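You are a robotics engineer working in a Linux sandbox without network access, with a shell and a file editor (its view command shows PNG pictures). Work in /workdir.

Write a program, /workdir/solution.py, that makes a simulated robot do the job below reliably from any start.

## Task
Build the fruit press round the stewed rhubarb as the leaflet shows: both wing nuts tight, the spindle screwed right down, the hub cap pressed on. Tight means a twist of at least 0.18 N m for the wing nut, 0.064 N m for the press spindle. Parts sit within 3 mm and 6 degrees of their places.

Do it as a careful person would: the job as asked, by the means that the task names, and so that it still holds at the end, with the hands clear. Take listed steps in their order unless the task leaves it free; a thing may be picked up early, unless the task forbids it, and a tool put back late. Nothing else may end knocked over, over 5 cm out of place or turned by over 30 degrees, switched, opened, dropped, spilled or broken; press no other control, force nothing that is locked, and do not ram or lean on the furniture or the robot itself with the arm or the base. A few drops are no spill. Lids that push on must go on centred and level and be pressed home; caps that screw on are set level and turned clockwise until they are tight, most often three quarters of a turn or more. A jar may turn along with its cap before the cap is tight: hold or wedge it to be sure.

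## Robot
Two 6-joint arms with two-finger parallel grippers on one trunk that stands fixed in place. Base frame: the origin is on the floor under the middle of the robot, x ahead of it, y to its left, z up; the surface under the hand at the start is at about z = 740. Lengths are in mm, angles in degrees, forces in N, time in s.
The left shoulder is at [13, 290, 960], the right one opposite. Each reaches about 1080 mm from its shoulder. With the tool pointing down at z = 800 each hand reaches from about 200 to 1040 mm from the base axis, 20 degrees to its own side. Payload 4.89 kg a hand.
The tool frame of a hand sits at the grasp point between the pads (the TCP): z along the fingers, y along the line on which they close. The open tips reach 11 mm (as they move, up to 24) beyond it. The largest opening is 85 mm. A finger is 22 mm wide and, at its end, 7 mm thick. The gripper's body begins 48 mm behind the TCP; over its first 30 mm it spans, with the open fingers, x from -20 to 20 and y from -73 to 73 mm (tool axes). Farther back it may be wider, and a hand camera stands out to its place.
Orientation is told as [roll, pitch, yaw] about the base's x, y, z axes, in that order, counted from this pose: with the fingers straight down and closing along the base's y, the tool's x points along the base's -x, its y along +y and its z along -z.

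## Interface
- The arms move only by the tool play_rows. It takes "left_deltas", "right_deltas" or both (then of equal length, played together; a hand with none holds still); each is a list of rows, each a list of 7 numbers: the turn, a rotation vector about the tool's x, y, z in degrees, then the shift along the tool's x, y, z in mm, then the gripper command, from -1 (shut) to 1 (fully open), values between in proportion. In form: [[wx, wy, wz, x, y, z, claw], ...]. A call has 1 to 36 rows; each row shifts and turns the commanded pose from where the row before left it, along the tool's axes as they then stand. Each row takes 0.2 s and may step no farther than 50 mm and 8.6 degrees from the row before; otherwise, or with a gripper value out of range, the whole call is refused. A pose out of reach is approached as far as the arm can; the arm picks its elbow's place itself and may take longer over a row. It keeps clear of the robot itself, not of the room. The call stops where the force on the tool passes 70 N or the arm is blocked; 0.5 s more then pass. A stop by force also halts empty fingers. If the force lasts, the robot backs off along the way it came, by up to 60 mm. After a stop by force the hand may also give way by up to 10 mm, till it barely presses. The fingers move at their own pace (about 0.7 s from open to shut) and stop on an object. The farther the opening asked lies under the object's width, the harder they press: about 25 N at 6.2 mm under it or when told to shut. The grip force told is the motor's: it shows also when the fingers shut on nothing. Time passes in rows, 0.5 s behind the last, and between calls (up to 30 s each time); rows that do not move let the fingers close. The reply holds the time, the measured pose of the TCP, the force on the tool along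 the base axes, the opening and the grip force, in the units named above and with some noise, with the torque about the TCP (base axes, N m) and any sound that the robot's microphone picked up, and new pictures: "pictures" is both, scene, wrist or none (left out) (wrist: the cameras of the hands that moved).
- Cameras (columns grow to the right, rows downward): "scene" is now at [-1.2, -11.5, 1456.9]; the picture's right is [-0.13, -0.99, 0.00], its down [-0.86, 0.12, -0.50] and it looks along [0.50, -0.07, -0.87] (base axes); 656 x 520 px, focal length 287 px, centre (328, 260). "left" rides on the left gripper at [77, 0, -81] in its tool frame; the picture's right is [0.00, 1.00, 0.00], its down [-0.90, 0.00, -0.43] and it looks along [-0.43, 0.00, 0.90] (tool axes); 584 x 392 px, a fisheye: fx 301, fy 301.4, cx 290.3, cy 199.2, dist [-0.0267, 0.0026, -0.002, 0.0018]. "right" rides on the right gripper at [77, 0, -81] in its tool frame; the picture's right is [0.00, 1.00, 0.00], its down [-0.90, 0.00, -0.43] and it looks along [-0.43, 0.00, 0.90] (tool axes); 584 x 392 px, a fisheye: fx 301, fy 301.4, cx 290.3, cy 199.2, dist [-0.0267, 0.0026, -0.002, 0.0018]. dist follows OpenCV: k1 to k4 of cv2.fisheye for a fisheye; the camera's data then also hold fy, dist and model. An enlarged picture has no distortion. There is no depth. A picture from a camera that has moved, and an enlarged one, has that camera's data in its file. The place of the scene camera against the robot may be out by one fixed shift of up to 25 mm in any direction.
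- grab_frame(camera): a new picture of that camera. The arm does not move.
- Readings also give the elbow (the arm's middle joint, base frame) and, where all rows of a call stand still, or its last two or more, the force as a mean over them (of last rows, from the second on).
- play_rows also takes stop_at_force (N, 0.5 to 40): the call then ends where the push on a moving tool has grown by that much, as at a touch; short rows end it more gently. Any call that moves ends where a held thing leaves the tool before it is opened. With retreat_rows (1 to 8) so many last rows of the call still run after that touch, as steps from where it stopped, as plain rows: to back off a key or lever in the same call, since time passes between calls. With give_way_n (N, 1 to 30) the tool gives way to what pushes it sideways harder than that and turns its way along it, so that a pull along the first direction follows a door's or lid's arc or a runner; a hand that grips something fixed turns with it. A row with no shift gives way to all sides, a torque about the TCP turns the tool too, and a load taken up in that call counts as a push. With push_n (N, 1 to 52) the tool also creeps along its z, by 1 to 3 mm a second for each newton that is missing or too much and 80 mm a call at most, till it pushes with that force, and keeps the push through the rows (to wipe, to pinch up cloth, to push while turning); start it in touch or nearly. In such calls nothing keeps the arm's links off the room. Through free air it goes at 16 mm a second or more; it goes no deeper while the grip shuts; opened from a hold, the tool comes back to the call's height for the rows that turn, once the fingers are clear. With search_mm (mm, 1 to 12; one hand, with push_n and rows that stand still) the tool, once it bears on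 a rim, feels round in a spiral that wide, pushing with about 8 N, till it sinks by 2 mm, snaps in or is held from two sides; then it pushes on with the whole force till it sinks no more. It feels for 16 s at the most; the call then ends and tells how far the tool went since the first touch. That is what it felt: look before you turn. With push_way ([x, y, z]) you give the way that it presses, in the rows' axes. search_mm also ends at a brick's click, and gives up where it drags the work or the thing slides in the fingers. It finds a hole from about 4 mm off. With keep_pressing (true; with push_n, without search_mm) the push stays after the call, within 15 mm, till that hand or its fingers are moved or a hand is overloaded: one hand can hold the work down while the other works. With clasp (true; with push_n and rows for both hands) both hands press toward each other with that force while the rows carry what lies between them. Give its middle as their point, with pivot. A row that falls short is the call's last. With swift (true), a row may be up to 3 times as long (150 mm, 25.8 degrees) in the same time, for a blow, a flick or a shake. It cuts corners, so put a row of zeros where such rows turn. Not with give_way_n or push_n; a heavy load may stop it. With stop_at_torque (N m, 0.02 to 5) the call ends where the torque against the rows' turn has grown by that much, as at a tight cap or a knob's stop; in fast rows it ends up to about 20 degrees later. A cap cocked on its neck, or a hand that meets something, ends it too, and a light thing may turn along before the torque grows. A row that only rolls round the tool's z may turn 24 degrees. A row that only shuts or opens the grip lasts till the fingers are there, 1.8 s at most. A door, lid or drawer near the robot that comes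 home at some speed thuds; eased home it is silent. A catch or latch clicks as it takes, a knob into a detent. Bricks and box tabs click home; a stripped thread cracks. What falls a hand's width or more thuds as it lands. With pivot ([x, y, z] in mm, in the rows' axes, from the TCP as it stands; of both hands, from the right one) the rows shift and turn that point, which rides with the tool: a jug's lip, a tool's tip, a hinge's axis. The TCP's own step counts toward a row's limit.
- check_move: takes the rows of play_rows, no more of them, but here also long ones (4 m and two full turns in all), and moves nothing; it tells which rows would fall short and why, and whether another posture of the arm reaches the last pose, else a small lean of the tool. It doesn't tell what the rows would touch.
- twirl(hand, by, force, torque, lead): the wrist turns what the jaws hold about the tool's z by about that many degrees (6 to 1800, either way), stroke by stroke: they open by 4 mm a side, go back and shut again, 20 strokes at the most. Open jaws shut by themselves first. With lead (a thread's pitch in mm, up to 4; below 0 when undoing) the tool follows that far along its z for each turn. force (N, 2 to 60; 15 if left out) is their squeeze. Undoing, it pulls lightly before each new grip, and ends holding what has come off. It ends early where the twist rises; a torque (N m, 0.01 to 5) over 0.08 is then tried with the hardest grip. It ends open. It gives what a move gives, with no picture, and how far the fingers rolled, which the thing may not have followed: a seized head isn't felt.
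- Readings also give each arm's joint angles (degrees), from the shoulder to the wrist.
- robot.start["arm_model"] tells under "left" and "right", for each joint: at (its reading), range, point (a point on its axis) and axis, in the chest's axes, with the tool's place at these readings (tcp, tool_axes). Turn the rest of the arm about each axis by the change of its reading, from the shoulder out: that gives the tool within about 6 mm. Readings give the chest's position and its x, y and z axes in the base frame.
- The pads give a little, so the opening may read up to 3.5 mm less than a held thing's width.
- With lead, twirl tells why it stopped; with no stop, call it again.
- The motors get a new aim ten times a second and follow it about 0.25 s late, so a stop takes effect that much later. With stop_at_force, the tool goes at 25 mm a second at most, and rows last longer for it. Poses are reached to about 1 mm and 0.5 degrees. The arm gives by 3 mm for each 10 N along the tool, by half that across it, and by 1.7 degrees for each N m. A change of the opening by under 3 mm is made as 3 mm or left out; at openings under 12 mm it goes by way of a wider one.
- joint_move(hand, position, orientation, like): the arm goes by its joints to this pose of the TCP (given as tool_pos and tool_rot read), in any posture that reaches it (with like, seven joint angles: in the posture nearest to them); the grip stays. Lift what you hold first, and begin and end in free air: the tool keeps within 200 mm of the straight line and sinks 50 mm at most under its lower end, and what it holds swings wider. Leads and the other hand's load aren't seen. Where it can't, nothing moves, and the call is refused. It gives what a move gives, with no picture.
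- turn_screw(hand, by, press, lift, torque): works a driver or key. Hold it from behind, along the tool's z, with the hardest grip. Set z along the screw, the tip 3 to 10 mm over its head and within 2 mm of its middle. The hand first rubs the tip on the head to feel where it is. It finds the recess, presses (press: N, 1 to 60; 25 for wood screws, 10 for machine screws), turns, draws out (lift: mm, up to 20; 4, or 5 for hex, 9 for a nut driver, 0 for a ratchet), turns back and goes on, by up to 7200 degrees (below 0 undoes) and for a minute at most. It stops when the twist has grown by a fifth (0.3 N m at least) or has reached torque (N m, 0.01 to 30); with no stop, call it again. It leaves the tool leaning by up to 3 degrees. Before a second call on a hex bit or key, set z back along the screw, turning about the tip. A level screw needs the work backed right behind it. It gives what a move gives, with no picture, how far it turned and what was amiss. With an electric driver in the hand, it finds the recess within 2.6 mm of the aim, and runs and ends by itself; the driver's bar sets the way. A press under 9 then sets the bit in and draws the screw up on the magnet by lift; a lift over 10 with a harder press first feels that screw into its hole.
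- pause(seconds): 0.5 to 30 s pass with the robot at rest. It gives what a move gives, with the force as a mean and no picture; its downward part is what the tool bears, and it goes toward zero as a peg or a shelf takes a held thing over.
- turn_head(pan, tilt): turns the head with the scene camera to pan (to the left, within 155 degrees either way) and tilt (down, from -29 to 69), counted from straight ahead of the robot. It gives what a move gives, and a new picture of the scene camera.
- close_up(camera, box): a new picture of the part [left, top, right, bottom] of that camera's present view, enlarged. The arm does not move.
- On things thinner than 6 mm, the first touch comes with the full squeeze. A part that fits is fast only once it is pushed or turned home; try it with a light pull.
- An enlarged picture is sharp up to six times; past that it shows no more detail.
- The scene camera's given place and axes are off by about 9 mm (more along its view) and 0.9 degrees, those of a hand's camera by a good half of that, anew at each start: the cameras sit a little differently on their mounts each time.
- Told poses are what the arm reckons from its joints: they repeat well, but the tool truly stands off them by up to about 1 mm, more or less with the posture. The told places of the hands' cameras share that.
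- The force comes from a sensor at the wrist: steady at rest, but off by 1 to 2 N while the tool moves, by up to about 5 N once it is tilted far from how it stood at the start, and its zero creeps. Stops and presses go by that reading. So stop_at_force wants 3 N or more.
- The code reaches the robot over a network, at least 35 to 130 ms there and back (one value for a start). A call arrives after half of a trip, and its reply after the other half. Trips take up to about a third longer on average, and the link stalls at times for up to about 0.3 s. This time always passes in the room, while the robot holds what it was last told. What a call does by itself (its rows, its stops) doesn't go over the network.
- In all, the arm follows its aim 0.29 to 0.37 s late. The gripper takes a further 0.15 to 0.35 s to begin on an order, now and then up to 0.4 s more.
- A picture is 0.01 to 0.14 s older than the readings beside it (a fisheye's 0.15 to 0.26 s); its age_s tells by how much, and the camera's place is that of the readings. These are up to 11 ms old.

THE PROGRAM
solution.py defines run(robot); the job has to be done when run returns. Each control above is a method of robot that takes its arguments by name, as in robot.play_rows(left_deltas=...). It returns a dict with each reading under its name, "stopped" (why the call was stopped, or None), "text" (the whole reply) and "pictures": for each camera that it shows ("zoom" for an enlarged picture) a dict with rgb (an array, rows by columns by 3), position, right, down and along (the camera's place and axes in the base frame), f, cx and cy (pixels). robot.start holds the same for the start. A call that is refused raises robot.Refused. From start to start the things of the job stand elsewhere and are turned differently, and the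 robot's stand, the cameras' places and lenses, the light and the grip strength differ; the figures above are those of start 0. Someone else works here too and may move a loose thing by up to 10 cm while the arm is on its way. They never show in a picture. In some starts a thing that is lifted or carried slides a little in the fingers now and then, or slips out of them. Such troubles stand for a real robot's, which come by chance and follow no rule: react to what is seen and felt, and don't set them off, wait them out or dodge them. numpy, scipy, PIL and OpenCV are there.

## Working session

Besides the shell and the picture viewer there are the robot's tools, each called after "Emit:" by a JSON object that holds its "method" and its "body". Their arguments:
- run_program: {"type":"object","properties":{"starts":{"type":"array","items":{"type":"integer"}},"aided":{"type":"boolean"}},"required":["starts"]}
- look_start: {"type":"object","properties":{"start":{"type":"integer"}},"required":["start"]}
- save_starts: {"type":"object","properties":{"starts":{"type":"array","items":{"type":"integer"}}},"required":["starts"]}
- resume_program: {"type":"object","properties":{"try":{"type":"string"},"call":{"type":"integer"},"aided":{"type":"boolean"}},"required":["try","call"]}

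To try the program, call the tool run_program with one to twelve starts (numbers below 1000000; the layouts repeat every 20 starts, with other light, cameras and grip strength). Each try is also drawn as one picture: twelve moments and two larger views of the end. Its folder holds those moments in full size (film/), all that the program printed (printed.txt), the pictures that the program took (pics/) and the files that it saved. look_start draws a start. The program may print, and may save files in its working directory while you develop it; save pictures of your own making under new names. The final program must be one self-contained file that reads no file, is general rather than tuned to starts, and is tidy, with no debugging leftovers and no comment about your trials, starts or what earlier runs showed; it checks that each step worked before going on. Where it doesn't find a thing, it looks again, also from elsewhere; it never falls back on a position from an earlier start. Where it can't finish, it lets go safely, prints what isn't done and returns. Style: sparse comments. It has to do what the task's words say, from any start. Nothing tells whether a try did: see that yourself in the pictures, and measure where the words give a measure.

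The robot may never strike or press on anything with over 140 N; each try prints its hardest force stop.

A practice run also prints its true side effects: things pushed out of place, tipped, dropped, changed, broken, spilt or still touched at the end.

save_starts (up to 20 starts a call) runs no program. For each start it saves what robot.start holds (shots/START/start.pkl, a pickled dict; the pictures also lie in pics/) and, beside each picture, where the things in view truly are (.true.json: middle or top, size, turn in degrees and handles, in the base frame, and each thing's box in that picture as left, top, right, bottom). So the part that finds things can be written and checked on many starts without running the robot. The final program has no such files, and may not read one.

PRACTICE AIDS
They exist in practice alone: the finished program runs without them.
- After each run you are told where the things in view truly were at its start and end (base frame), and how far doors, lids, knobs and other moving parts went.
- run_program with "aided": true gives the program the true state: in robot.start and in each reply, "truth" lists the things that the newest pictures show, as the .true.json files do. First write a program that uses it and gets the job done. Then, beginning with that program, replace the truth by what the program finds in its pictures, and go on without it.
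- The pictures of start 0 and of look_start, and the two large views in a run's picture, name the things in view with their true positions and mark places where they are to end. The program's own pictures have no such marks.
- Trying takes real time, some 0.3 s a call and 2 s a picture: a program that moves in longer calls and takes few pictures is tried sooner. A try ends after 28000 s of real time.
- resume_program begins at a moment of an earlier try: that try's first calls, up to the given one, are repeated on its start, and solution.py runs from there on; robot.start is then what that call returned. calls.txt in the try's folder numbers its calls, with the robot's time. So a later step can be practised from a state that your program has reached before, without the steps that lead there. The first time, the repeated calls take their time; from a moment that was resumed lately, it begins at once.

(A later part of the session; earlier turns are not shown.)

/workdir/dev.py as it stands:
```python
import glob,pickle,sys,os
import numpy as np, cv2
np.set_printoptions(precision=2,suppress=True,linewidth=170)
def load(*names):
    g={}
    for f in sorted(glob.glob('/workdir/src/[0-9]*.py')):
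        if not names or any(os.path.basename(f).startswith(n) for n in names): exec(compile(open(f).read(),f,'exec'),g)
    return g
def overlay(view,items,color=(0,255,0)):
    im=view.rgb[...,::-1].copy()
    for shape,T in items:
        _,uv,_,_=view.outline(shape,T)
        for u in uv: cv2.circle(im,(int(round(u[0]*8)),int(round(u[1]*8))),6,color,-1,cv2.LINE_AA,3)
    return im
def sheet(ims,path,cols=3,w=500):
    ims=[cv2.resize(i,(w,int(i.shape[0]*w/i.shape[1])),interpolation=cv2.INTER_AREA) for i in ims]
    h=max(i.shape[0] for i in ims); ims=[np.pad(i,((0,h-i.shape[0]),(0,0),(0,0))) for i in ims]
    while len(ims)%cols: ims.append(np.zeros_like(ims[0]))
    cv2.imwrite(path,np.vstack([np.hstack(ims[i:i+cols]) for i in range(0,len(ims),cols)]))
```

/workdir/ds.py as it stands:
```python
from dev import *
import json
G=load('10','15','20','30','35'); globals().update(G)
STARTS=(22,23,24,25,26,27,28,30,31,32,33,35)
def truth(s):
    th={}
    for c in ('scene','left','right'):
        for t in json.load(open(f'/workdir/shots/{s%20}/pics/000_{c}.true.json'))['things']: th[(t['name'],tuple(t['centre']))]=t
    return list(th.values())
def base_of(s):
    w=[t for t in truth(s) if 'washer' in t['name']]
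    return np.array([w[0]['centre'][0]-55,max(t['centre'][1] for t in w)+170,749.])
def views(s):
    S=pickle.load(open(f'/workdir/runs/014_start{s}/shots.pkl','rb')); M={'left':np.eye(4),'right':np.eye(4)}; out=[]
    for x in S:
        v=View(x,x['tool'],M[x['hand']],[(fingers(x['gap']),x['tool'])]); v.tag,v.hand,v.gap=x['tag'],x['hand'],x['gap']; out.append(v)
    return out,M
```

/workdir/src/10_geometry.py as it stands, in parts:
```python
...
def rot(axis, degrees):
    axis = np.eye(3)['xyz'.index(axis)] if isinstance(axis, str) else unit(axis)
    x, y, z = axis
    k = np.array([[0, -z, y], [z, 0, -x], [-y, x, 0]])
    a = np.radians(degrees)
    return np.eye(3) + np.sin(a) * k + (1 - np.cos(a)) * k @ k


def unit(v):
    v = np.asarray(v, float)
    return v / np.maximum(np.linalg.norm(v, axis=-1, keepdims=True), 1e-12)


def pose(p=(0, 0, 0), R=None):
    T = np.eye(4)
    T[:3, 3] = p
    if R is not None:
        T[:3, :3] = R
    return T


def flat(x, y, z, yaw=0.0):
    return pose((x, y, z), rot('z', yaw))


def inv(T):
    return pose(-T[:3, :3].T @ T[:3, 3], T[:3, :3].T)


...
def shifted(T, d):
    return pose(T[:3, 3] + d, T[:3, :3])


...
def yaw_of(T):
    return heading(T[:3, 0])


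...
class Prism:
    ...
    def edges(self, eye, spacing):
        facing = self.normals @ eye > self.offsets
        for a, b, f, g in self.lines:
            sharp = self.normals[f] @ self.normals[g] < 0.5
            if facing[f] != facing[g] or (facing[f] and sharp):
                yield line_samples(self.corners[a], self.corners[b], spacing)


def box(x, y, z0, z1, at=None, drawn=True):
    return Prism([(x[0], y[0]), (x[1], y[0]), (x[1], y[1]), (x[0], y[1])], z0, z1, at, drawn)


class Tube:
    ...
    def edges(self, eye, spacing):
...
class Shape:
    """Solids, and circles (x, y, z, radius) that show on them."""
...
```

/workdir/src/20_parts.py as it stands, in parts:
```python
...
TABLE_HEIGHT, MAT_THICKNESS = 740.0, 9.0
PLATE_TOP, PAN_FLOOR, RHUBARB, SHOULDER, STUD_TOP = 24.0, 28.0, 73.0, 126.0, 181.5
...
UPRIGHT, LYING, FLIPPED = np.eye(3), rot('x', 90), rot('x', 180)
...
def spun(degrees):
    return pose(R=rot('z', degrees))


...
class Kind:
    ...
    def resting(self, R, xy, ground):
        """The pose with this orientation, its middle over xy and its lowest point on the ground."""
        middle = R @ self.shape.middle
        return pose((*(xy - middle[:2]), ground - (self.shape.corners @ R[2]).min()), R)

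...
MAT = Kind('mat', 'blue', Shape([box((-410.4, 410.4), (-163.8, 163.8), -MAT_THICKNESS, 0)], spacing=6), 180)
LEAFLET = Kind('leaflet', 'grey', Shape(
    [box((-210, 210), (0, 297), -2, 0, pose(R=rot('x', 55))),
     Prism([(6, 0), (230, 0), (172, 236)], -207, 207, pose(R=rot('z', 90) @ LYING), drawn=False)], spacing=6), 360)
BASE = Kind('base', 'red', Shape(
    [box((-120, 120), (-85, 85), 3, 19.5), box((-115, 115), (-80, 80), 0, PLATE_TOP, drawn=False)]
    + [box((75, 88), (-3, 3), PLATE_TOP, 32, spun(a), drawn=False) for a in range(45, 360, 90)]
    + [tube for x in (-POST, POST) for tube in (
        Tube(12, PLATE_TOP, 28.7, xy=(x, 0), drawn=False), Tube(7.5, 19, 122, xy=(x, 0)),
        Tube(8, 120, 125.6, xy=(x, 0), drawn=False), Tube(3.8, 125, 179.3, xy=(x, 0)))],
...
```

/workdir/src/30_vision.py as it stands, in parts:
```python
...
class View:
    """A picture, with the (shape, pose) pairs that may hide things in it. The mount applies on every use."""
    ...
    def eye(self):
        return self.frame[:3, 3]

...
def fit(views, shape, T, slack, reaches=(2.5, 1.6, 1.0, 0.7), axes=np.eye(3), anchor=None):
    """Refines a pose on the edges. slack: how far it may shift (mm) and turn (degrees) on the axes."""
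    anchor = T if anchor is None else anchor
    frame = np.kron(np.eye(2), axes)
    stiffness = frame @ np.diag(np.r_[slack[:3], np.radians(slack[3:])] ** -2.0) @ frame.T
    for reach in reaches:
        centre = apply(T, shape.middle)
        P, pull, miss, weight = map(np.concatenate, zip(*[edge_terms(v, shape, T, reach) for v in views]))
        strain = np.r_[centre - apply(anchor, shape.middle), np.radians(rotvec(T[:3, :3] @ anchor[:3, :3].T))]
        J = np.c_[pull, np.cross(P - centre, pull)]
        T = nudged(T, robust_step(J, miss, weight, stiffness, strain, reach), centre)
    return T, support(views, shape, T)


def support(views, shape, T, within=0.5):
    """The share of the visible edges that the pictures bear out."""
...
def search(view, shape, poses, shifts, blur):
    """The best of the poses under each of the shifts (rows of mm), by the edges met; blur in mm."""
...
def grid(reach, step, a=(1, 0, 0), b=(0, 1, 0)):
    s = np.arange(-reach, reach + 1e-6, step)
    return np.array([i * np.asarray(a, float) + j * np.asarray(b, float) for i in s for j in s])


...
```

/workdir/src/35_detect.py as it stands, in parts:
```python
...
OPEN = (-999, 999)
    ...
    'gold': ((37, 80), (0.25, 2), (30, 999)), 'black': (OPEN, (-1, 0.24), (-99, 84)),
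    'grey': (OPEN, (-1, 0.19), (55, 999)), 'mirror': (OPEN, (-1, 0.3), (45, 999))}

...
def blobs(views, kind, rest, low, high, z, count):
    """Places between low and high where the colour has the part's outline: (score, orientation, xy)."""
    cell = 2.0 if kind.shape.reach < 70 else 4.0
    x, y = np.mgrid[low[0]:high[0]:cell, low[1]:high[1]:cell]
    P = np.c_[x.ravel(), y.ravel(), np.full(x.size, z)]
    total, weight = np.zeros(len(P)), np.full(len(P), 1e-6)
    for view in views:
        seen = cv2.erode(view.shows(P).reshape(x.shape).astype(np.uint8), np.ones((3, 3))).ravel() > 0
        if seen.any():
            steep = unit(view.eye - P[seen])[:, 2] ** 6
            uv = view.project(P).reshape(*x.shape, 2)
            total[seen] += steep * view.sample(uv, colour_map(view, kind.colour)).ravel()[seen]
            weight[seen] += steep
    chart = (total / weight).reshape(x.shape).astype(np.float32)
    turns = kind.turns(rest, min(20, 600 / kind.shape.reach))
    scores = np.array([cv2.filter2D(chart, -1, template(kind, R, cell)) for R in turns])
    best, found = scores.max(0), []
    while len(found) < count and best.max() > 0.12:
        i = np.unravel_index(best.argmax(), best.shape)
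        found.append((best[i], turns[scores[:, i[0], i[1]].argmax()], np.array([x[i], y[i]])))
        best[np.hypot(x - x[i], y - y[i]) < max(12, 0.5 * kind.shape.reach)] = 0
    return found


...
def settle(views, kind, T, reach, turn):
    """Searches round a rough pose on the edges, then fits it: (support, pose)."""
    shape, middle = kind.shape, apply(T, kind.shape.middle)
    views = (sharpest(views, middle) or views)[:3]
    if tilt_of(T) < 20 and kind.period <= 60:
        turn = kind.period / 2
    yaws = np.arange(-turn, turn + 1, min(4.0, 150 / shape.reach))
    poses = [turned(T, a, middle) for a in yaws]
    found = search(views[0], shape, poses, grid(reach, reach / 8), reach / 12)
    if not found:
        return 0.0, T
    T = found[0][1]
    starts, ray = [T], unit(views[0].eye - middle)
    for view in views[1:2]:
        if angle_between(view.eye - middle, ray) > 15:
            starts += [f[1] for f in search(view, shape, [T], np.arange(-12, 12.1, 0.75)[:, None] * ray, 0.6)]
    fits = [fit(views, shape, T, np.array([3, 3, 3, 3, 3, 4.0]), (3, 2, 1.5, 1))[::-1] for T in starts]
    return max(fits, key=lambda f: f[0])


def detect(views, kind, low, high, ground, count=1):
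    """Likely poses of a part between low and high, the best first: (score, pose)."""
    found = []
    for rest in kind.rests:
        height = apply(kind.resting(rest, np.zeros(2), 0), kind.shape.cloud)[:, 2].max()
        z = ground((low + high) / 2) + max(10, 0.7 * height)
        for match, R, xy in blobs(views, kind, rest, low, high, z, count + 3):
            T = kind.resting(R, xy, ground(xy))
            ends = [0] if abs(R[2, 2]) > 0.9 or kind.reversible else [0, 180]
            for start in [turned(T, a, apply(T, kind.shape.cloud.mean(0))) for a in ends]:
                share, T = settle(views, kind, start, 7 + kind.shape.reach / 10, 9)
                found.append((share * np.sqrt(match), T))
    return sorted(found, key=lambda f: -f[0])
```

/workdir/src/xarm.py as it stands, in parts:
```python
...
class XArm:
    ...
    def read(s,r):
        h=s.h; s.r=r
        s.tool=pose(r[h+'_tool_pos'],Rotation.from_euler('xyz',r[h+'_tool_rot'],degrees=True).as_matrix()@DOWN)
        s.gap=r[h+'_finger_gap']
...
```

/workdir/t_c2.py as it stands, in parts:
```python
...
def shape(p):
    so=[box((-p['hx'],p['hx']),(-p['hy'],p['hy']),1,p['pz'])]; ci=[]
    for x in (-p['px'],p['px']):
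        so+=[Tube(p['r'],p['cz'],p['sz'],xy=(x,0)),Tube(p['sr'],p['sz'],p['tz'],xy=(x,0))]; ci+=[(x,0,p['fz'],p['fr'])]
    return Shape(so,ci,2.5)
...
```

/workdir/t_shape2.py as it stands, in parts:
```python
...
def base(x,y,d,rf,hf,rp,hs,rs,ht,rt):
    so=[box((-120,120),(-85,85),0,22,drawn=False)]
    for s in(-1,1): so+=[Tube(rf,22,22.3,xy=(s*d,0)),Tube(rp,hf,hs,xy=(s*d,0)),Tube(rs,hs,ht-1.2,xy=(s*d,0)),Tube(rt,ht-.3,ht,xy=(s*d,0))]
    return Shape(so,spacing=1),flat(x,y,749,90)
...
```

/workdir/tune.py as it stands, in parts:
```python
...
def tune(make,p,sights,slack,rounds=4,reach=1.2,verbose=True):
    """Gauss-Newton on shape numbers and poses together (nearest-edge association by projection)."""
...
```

View /workdir/pics/a.png

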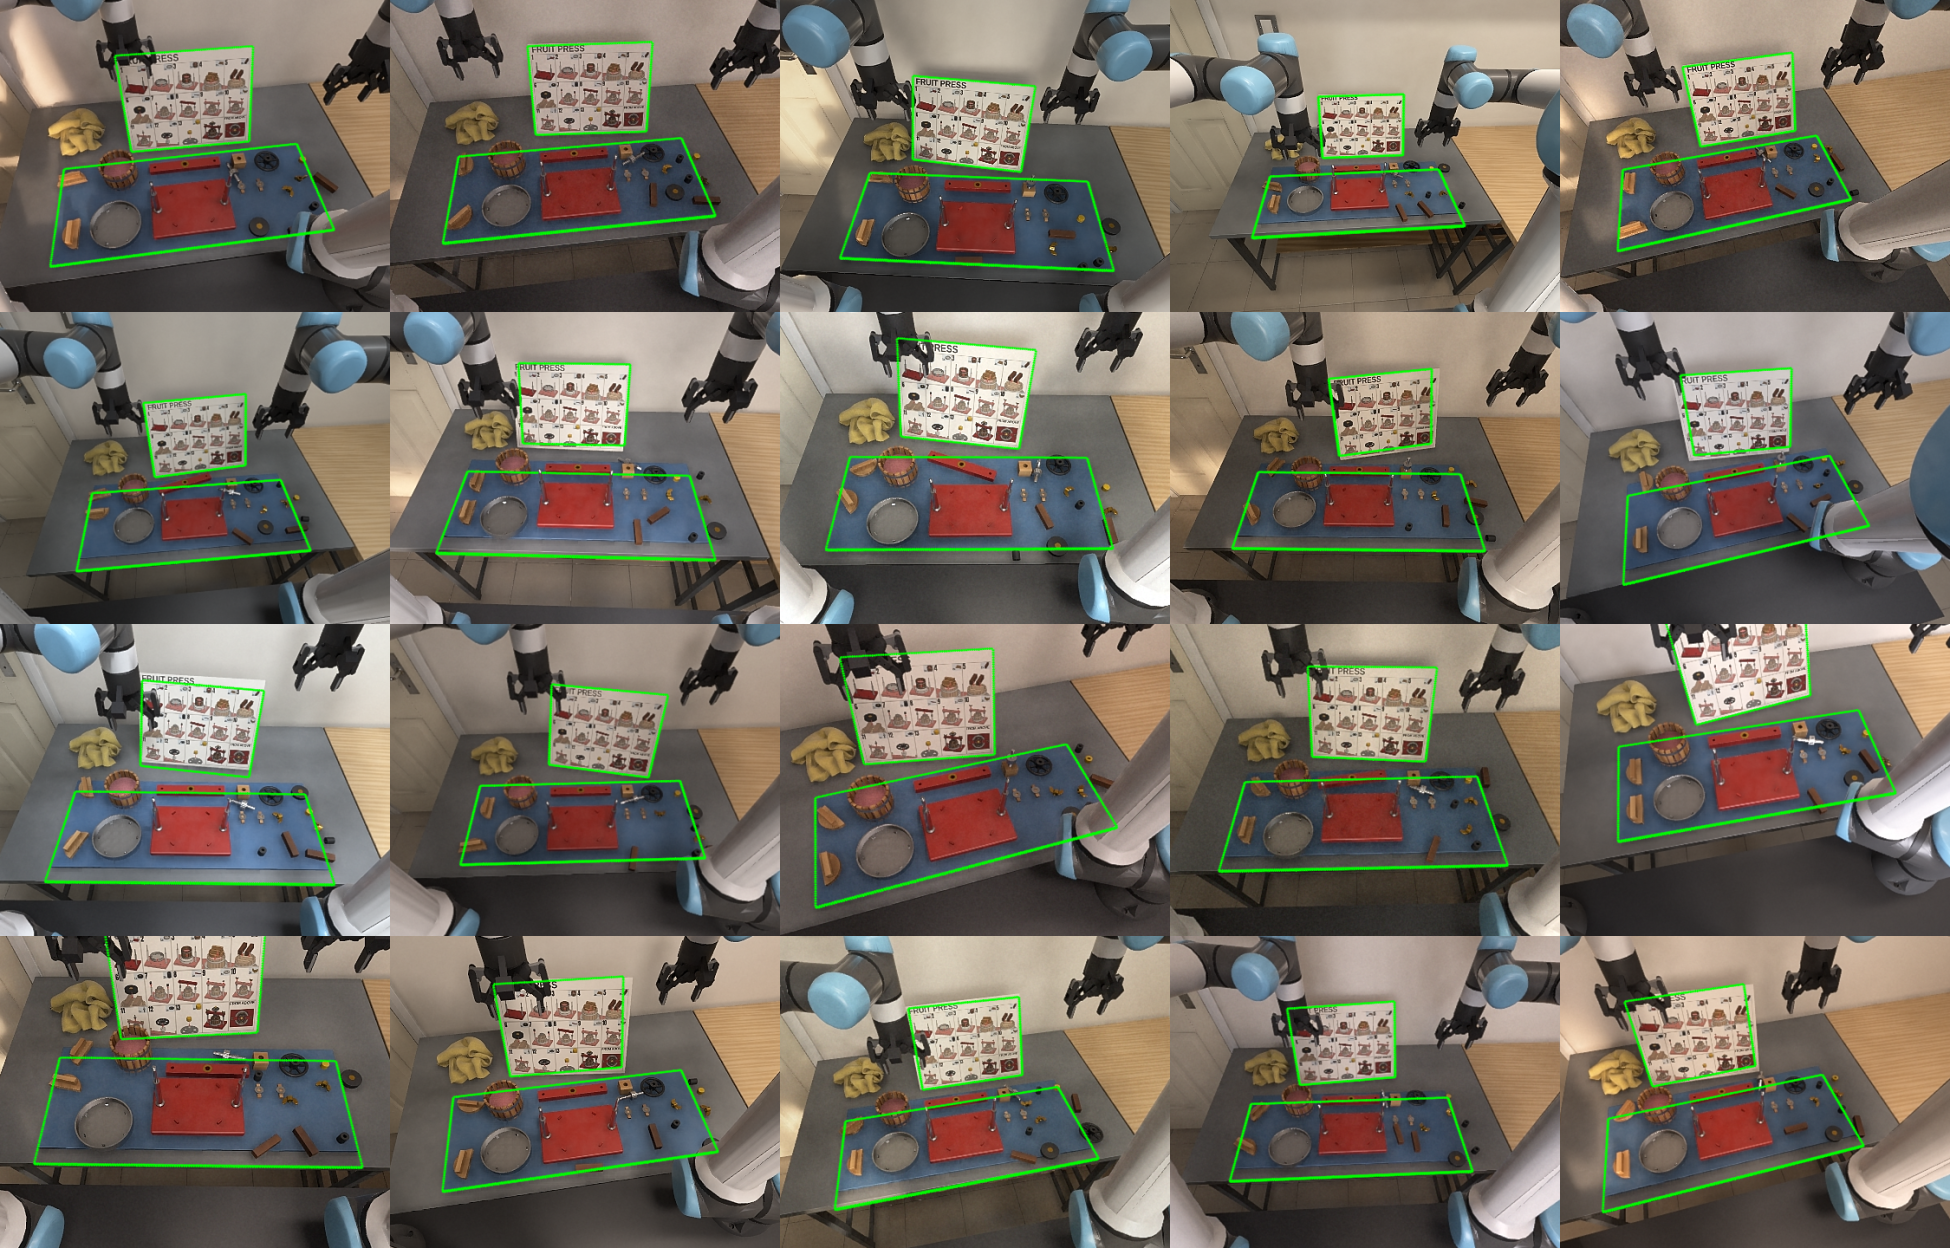

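```bash
cd /workdir && python3 - <<'E'
s=open('src/35_detect.py').read()
s=s.replace("7 + kind.shape.reach / 10, 9)","12, 9)")
s=s.replace("""    'grey': (OPEN,""","""    'blue': ((-170, -120), (0.18, 2), (30, 999)), 'grey': (OPEN,""")
s=s.replace("cell = 2.0 if kind.shape.reach < 70 else 4.0","cell = max(2.0, kind.shape.reach / 35)")
open('src/35_detect.py','w').write(s)
E
cat > src/36_scene.py <<'E'


def find_base(view):
    """The base in a picture of the scene camera, whose height is known only roughly: (support, pose)."""
    level = TABLE_HEIGHT + MAT_THICKNESS
    fits = [(0.0, None)]
    for _, R, xy in blobs([view], BASE, UPRIGHT, (180, -600), (1100, 600), level + PLATE_TOP, 2):
        T = BASE.resting(R if R[0, 1] > 0 else rot('z', 180) @ R, xy, level)
        ray = unit(view.eye - T[:3, 3])
        poses = [shifted(T @ spun(a), d * ray) for a in range(-6, 7, 2) for d in range(-45, 46, 15)]
        fits += [fit([view], BASE.shape, T, np.array([20, 20, 20, 0.1, 0.1, 5]), (8, 6, 4, 3))
                 for _, T in search(view, BASE.shape, poses, grid(24, 2), 2)[:3]]
    return best_of(fits)


def find_mat(view, base):
    middle = base[:2, 3]
    found = blobs([view], MAT, UPRIGHT, middle - 600, middle + 600, base[2, 3], 1)
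    if not found:
        return 0.0, None
    _, R, xy = found[0]
    T = pose((*xy, base[2, 3]), R if R[0, 1] > 0 else rot('z', 180) @ R)
    T = search(view, MAT.shape, [T @ spun(a) for a in (-1, 0, 1)], grid(15, 3), 3)[0][1]
    return fit([view], MAT.shape, T, np.array([10, 10, 2, 0.3, 0.3, 3]), (8, 6, 4))


def find_leaflet(view, mat):
    poses = [mat @ flat(x, y, -MAT_THICKNESS, a)
             for x in range(-250, 251, 50) for y in (200, 250, 300) for a in range(-30, 31, 3)]
    return best_of([fit([view], LEAFLET.shape, T, np.array([20, 20, 1, 0.3, 0.3, 5]), (10, 8, 6, 4))
                    for _, T in search(view, LEAFLET.shape, poses, grid(24, 3), 3)[:5]])
E
python3 - <<'E'
s=open('/workdir/src/30_vision.py').read()
s=s.replace("    return T, support(views, shape, T)\n","    return support(views, shape, T), T\n\n\ndef best_of(scored):\n    return max(scored, key=lambda pair: pair[0])\n")
s=s.replace('''"""Refines a pose on the edges. slack: how far it may shift (mm) and turn (degrees) on the axes."""''','''"""Refines a pose on the edges: (support, pose). slack: the shifts (mm) and turns it may take on the axes."""''')
open('/workdir/src/30_vision.py','w').write(s)
s=open('/workdir/src/35_detect.py').read()
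s=s.replace('''    fits = [fit(views, shape, T, np.array([3, 3, 3, 3, 3, 4.0]), (3, 2, 1.5, 1))[::-1] for T in starts]
    return max(fits, key=lambda f: f[0])''','''    return best_of([fit(views, shape, T, np.array([3, 3, 3, 3, 3, 4.0]), (3, 2, 1.5, 1)) for T in starts])''')
open('/workdir/src/35_detect.py','w').write(s)
E
sed -i "s/load('10','15','20','30','35')/load('10','15','20','30','35','36')/" ds.py
cat > t_sc.py <<'E'
from tune import *
import time
ims=[]; sights=[]
for s in range(20):
    t0=time.time()
    st=pickle.load(open(f'shots/{s}/start.pkl','rb')); v=View(st['pictures']['scene'],np.eye(4),np.eye(4)); B=base_of(s)
    sc,T=find_base(v)
    ms,m=find_mat(v,T)
    ls,l=find_leaflet(v,m)
    print(s,round(sc,2),round(yaw_of(T),1),'mat',round(ms,2),(inv(T)@m)[:3,3],round(yaw_of(m),1),'leaf',round(ls,2),(inv(T)@l)[:3,3],round(yaw_of(l),1),round(time.time()-t0,1))
    ims.append(overlay(v,[(MAT.shape,m),(LEAFLET.shape,l)])[40:400,110:560]); sights.append([l,[v]])
sheet(ims,'pics/a.png',5,390)
if len(sys.argv)>1:
    def card(p): return Shape([box((-p[0],p[0]),(0,p[1]),-2,0,pose(R=rot('x',p[2])))],spacing=6)
    p=tune(card,[219,310,53],sights,np.array([10,10,.1,.1,.1,3]),8,12)
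    p=tune(card,p,sights,np.array([10,10,.1,.1,.1,3]),5,5)
E
sed -i 's/\[box((-210, 210), (0, 297), -2, 0, pose(R=rot(.x., 55))),/[box((-219, 219), (0, 310), -2, 0, pose(R=rot('"'x'"', 53))),/' src/20_parts.py; python3 t_sc.py 1
```

```text
0 0.78 -89.8 mat 0.76 [ 0.54 44.31 -0.89] -90.3 leaf 0.86 [ 37.01 261.52 -17.29] -91.3 5.2
1 0.77 -89.9 mat 0.85 [ 0.59 46.3  -3.49] -90.3 leaf 0.9 [ 83.25 285.12 -15.12] -93.8 5.2
2 0.65 -91.0 mat 0.84 [ 0.83 47.7  -3.98] -90.8 leaf 0.9 [-49.13 279.42 -22.57] -96.8 5.3
3 0.74 -88.9 mat 0.65 [-0.96 45.49 -4.26] -88.9 leaf 0.89 [ 48.36 281.25 -13.65] -86.4 5.2
4 0.72 -89.8 mat 0.87 [ 1.28 47.47 -3.22] -89.8 leaf 0.93 [121.32 273.85 -16.02] -89.7 5.1
5 0.73 -89.1 mat 0.76 [-0.18 45.41 -2.55] -89.7 leaf 0.91 [ 71.45 265.81 -18.62] -83.7 5.3
6 0.68 -90.5 mat 0.72 [ 0.41 43.22 -0.38] -90.6 leaf 0.85 [-39.63 281.14  -5.71] -92.6 5.4
7 0.7 -90.1 mat 0.83 [ 1.31 45.89 -1.83] -89.7 leaf 0.87 [-37.55 288.46 -18.07] -97.5 5.6
8 0.72 -90.2 mat 0.72 [-0.38 46.32 -3.97] -90.3 leaf 0.88 [131.8  282.21 -17.28] -78.4 5.4
9 0.78 -90.2 mat 0.71 [-1.21 45.85 -3.89] -90.5 leaf 0.95 [ 44.   260.94 -19.23] -95.9 5.2
10 0.84 -89.8 mat 0.75 [-0.99 43.76  1.11] -89.5 leaf 0.87 [ 14.57 298.28 -11.68] -94.4 5.2
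11 0.72 -89.0 mat 0.74 [ 1.31 45.33 -1.68] -89.4 leaf 0.92 [ 80.29 285.64 -15.74] -100.5 5.2
12 0.76 -90.7 mat 0.75 [-0.55 44.23  0.32] -90.6 leaf 0.85 [-50.44 277.23 -15.99] -100.6 5.6
13 0.68 -89.5 mat 0.75 [ 1.86 44.77 -3.12] -90.6 leaf 0.84 [ 33.64 273.13 -13.22] -96.2 5.4
14 0.77 -88.5 mat 0.8 [ 1.03 45.63 -2.61] -89.1 leaf 0.77 [ 66.69 290.72 -15.52] -80.1 5.4
15 0.82 -89.4 mat 0.76 [ 0.19 44.96 -3.26] -89.8 leaf 0.83 [-20.6  269.87 -18.24] -84.7 5.4
16 0.78 -89.6 mat 0.83 [ 1.33 45.47 -0.83] -90.0 leaf 0.82 [ -3.25 263.52 -15.26] -96.5 5.4
17 0.75 -89.3 mat 0.77 [ 3.57 45.84 -3.64] -90.2 leaf 0.84 [ 89.82 269.33 -11.92] -88.8 5.3
18 0.69 -90.6 mat 0.81 [-0.86 46.53 -4.57] -90.3 leaf 0.86 [-10.23 293.65 -17.12] -85.4 5.3
19 0.71 -89.3 mat 0.84 [ 0.27 48.18 -5.2 ] -89.8 leaf 0.87 [-39.81 268.39 -17.31] -93.5 5.4
0 [218.07 310.13  47.5 ] 0.594
1 [220.1  314.24  40.1 ] 0.629
2 [221.37 319.87  35.9 ] 0.634
3 [221.94 323.17  33.92] 0.631
4 [222.71 325.38  31.08] 0.631
5 [223.83 322.72  27.09] 0.674
6 [224.55 321.9   24.31] 0.654
7 [224.98 321.8   22.97] 0.66
0 [224.83 321.7   24.89] 0.664
1 [224.42 321.72  26.92] 0.692
2 [223.99 321.89  28.78] 0.662
3 [223.9  320.25  29.66] 0.665
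4 [223.75 318.52  30.75] 0.664
```

```bash
cd /workdir; ls; wc -l src/*
```

```text
M0.pkl
d6.py
dev.py
ds.py
mont.py
pics
runs
shots
solution.py
src
start0
t_body.py
t_c.py
t_c2.py
t_cal.py
t_cap.py
t_col.py
t_d.py
t_det.py
t_env.py
t_n.py
t_s.py
t_sc.py
t_shape.py
t_shape2.py
t_shape3.py
t_truth.py
t_truth2.py
tune.py
x1.py
x2.py
x3.py
x4.py
x5.py
x6.py
  240 src/10_geometry.py
   52 src/15_arm.py
  153 src/20_parts.py
  193 src/30_vision.py
  103 src/35_detect.py
   31 src/36_scene.py
   55 src/explib.py
   57 src/xarm.py
  884 total
```

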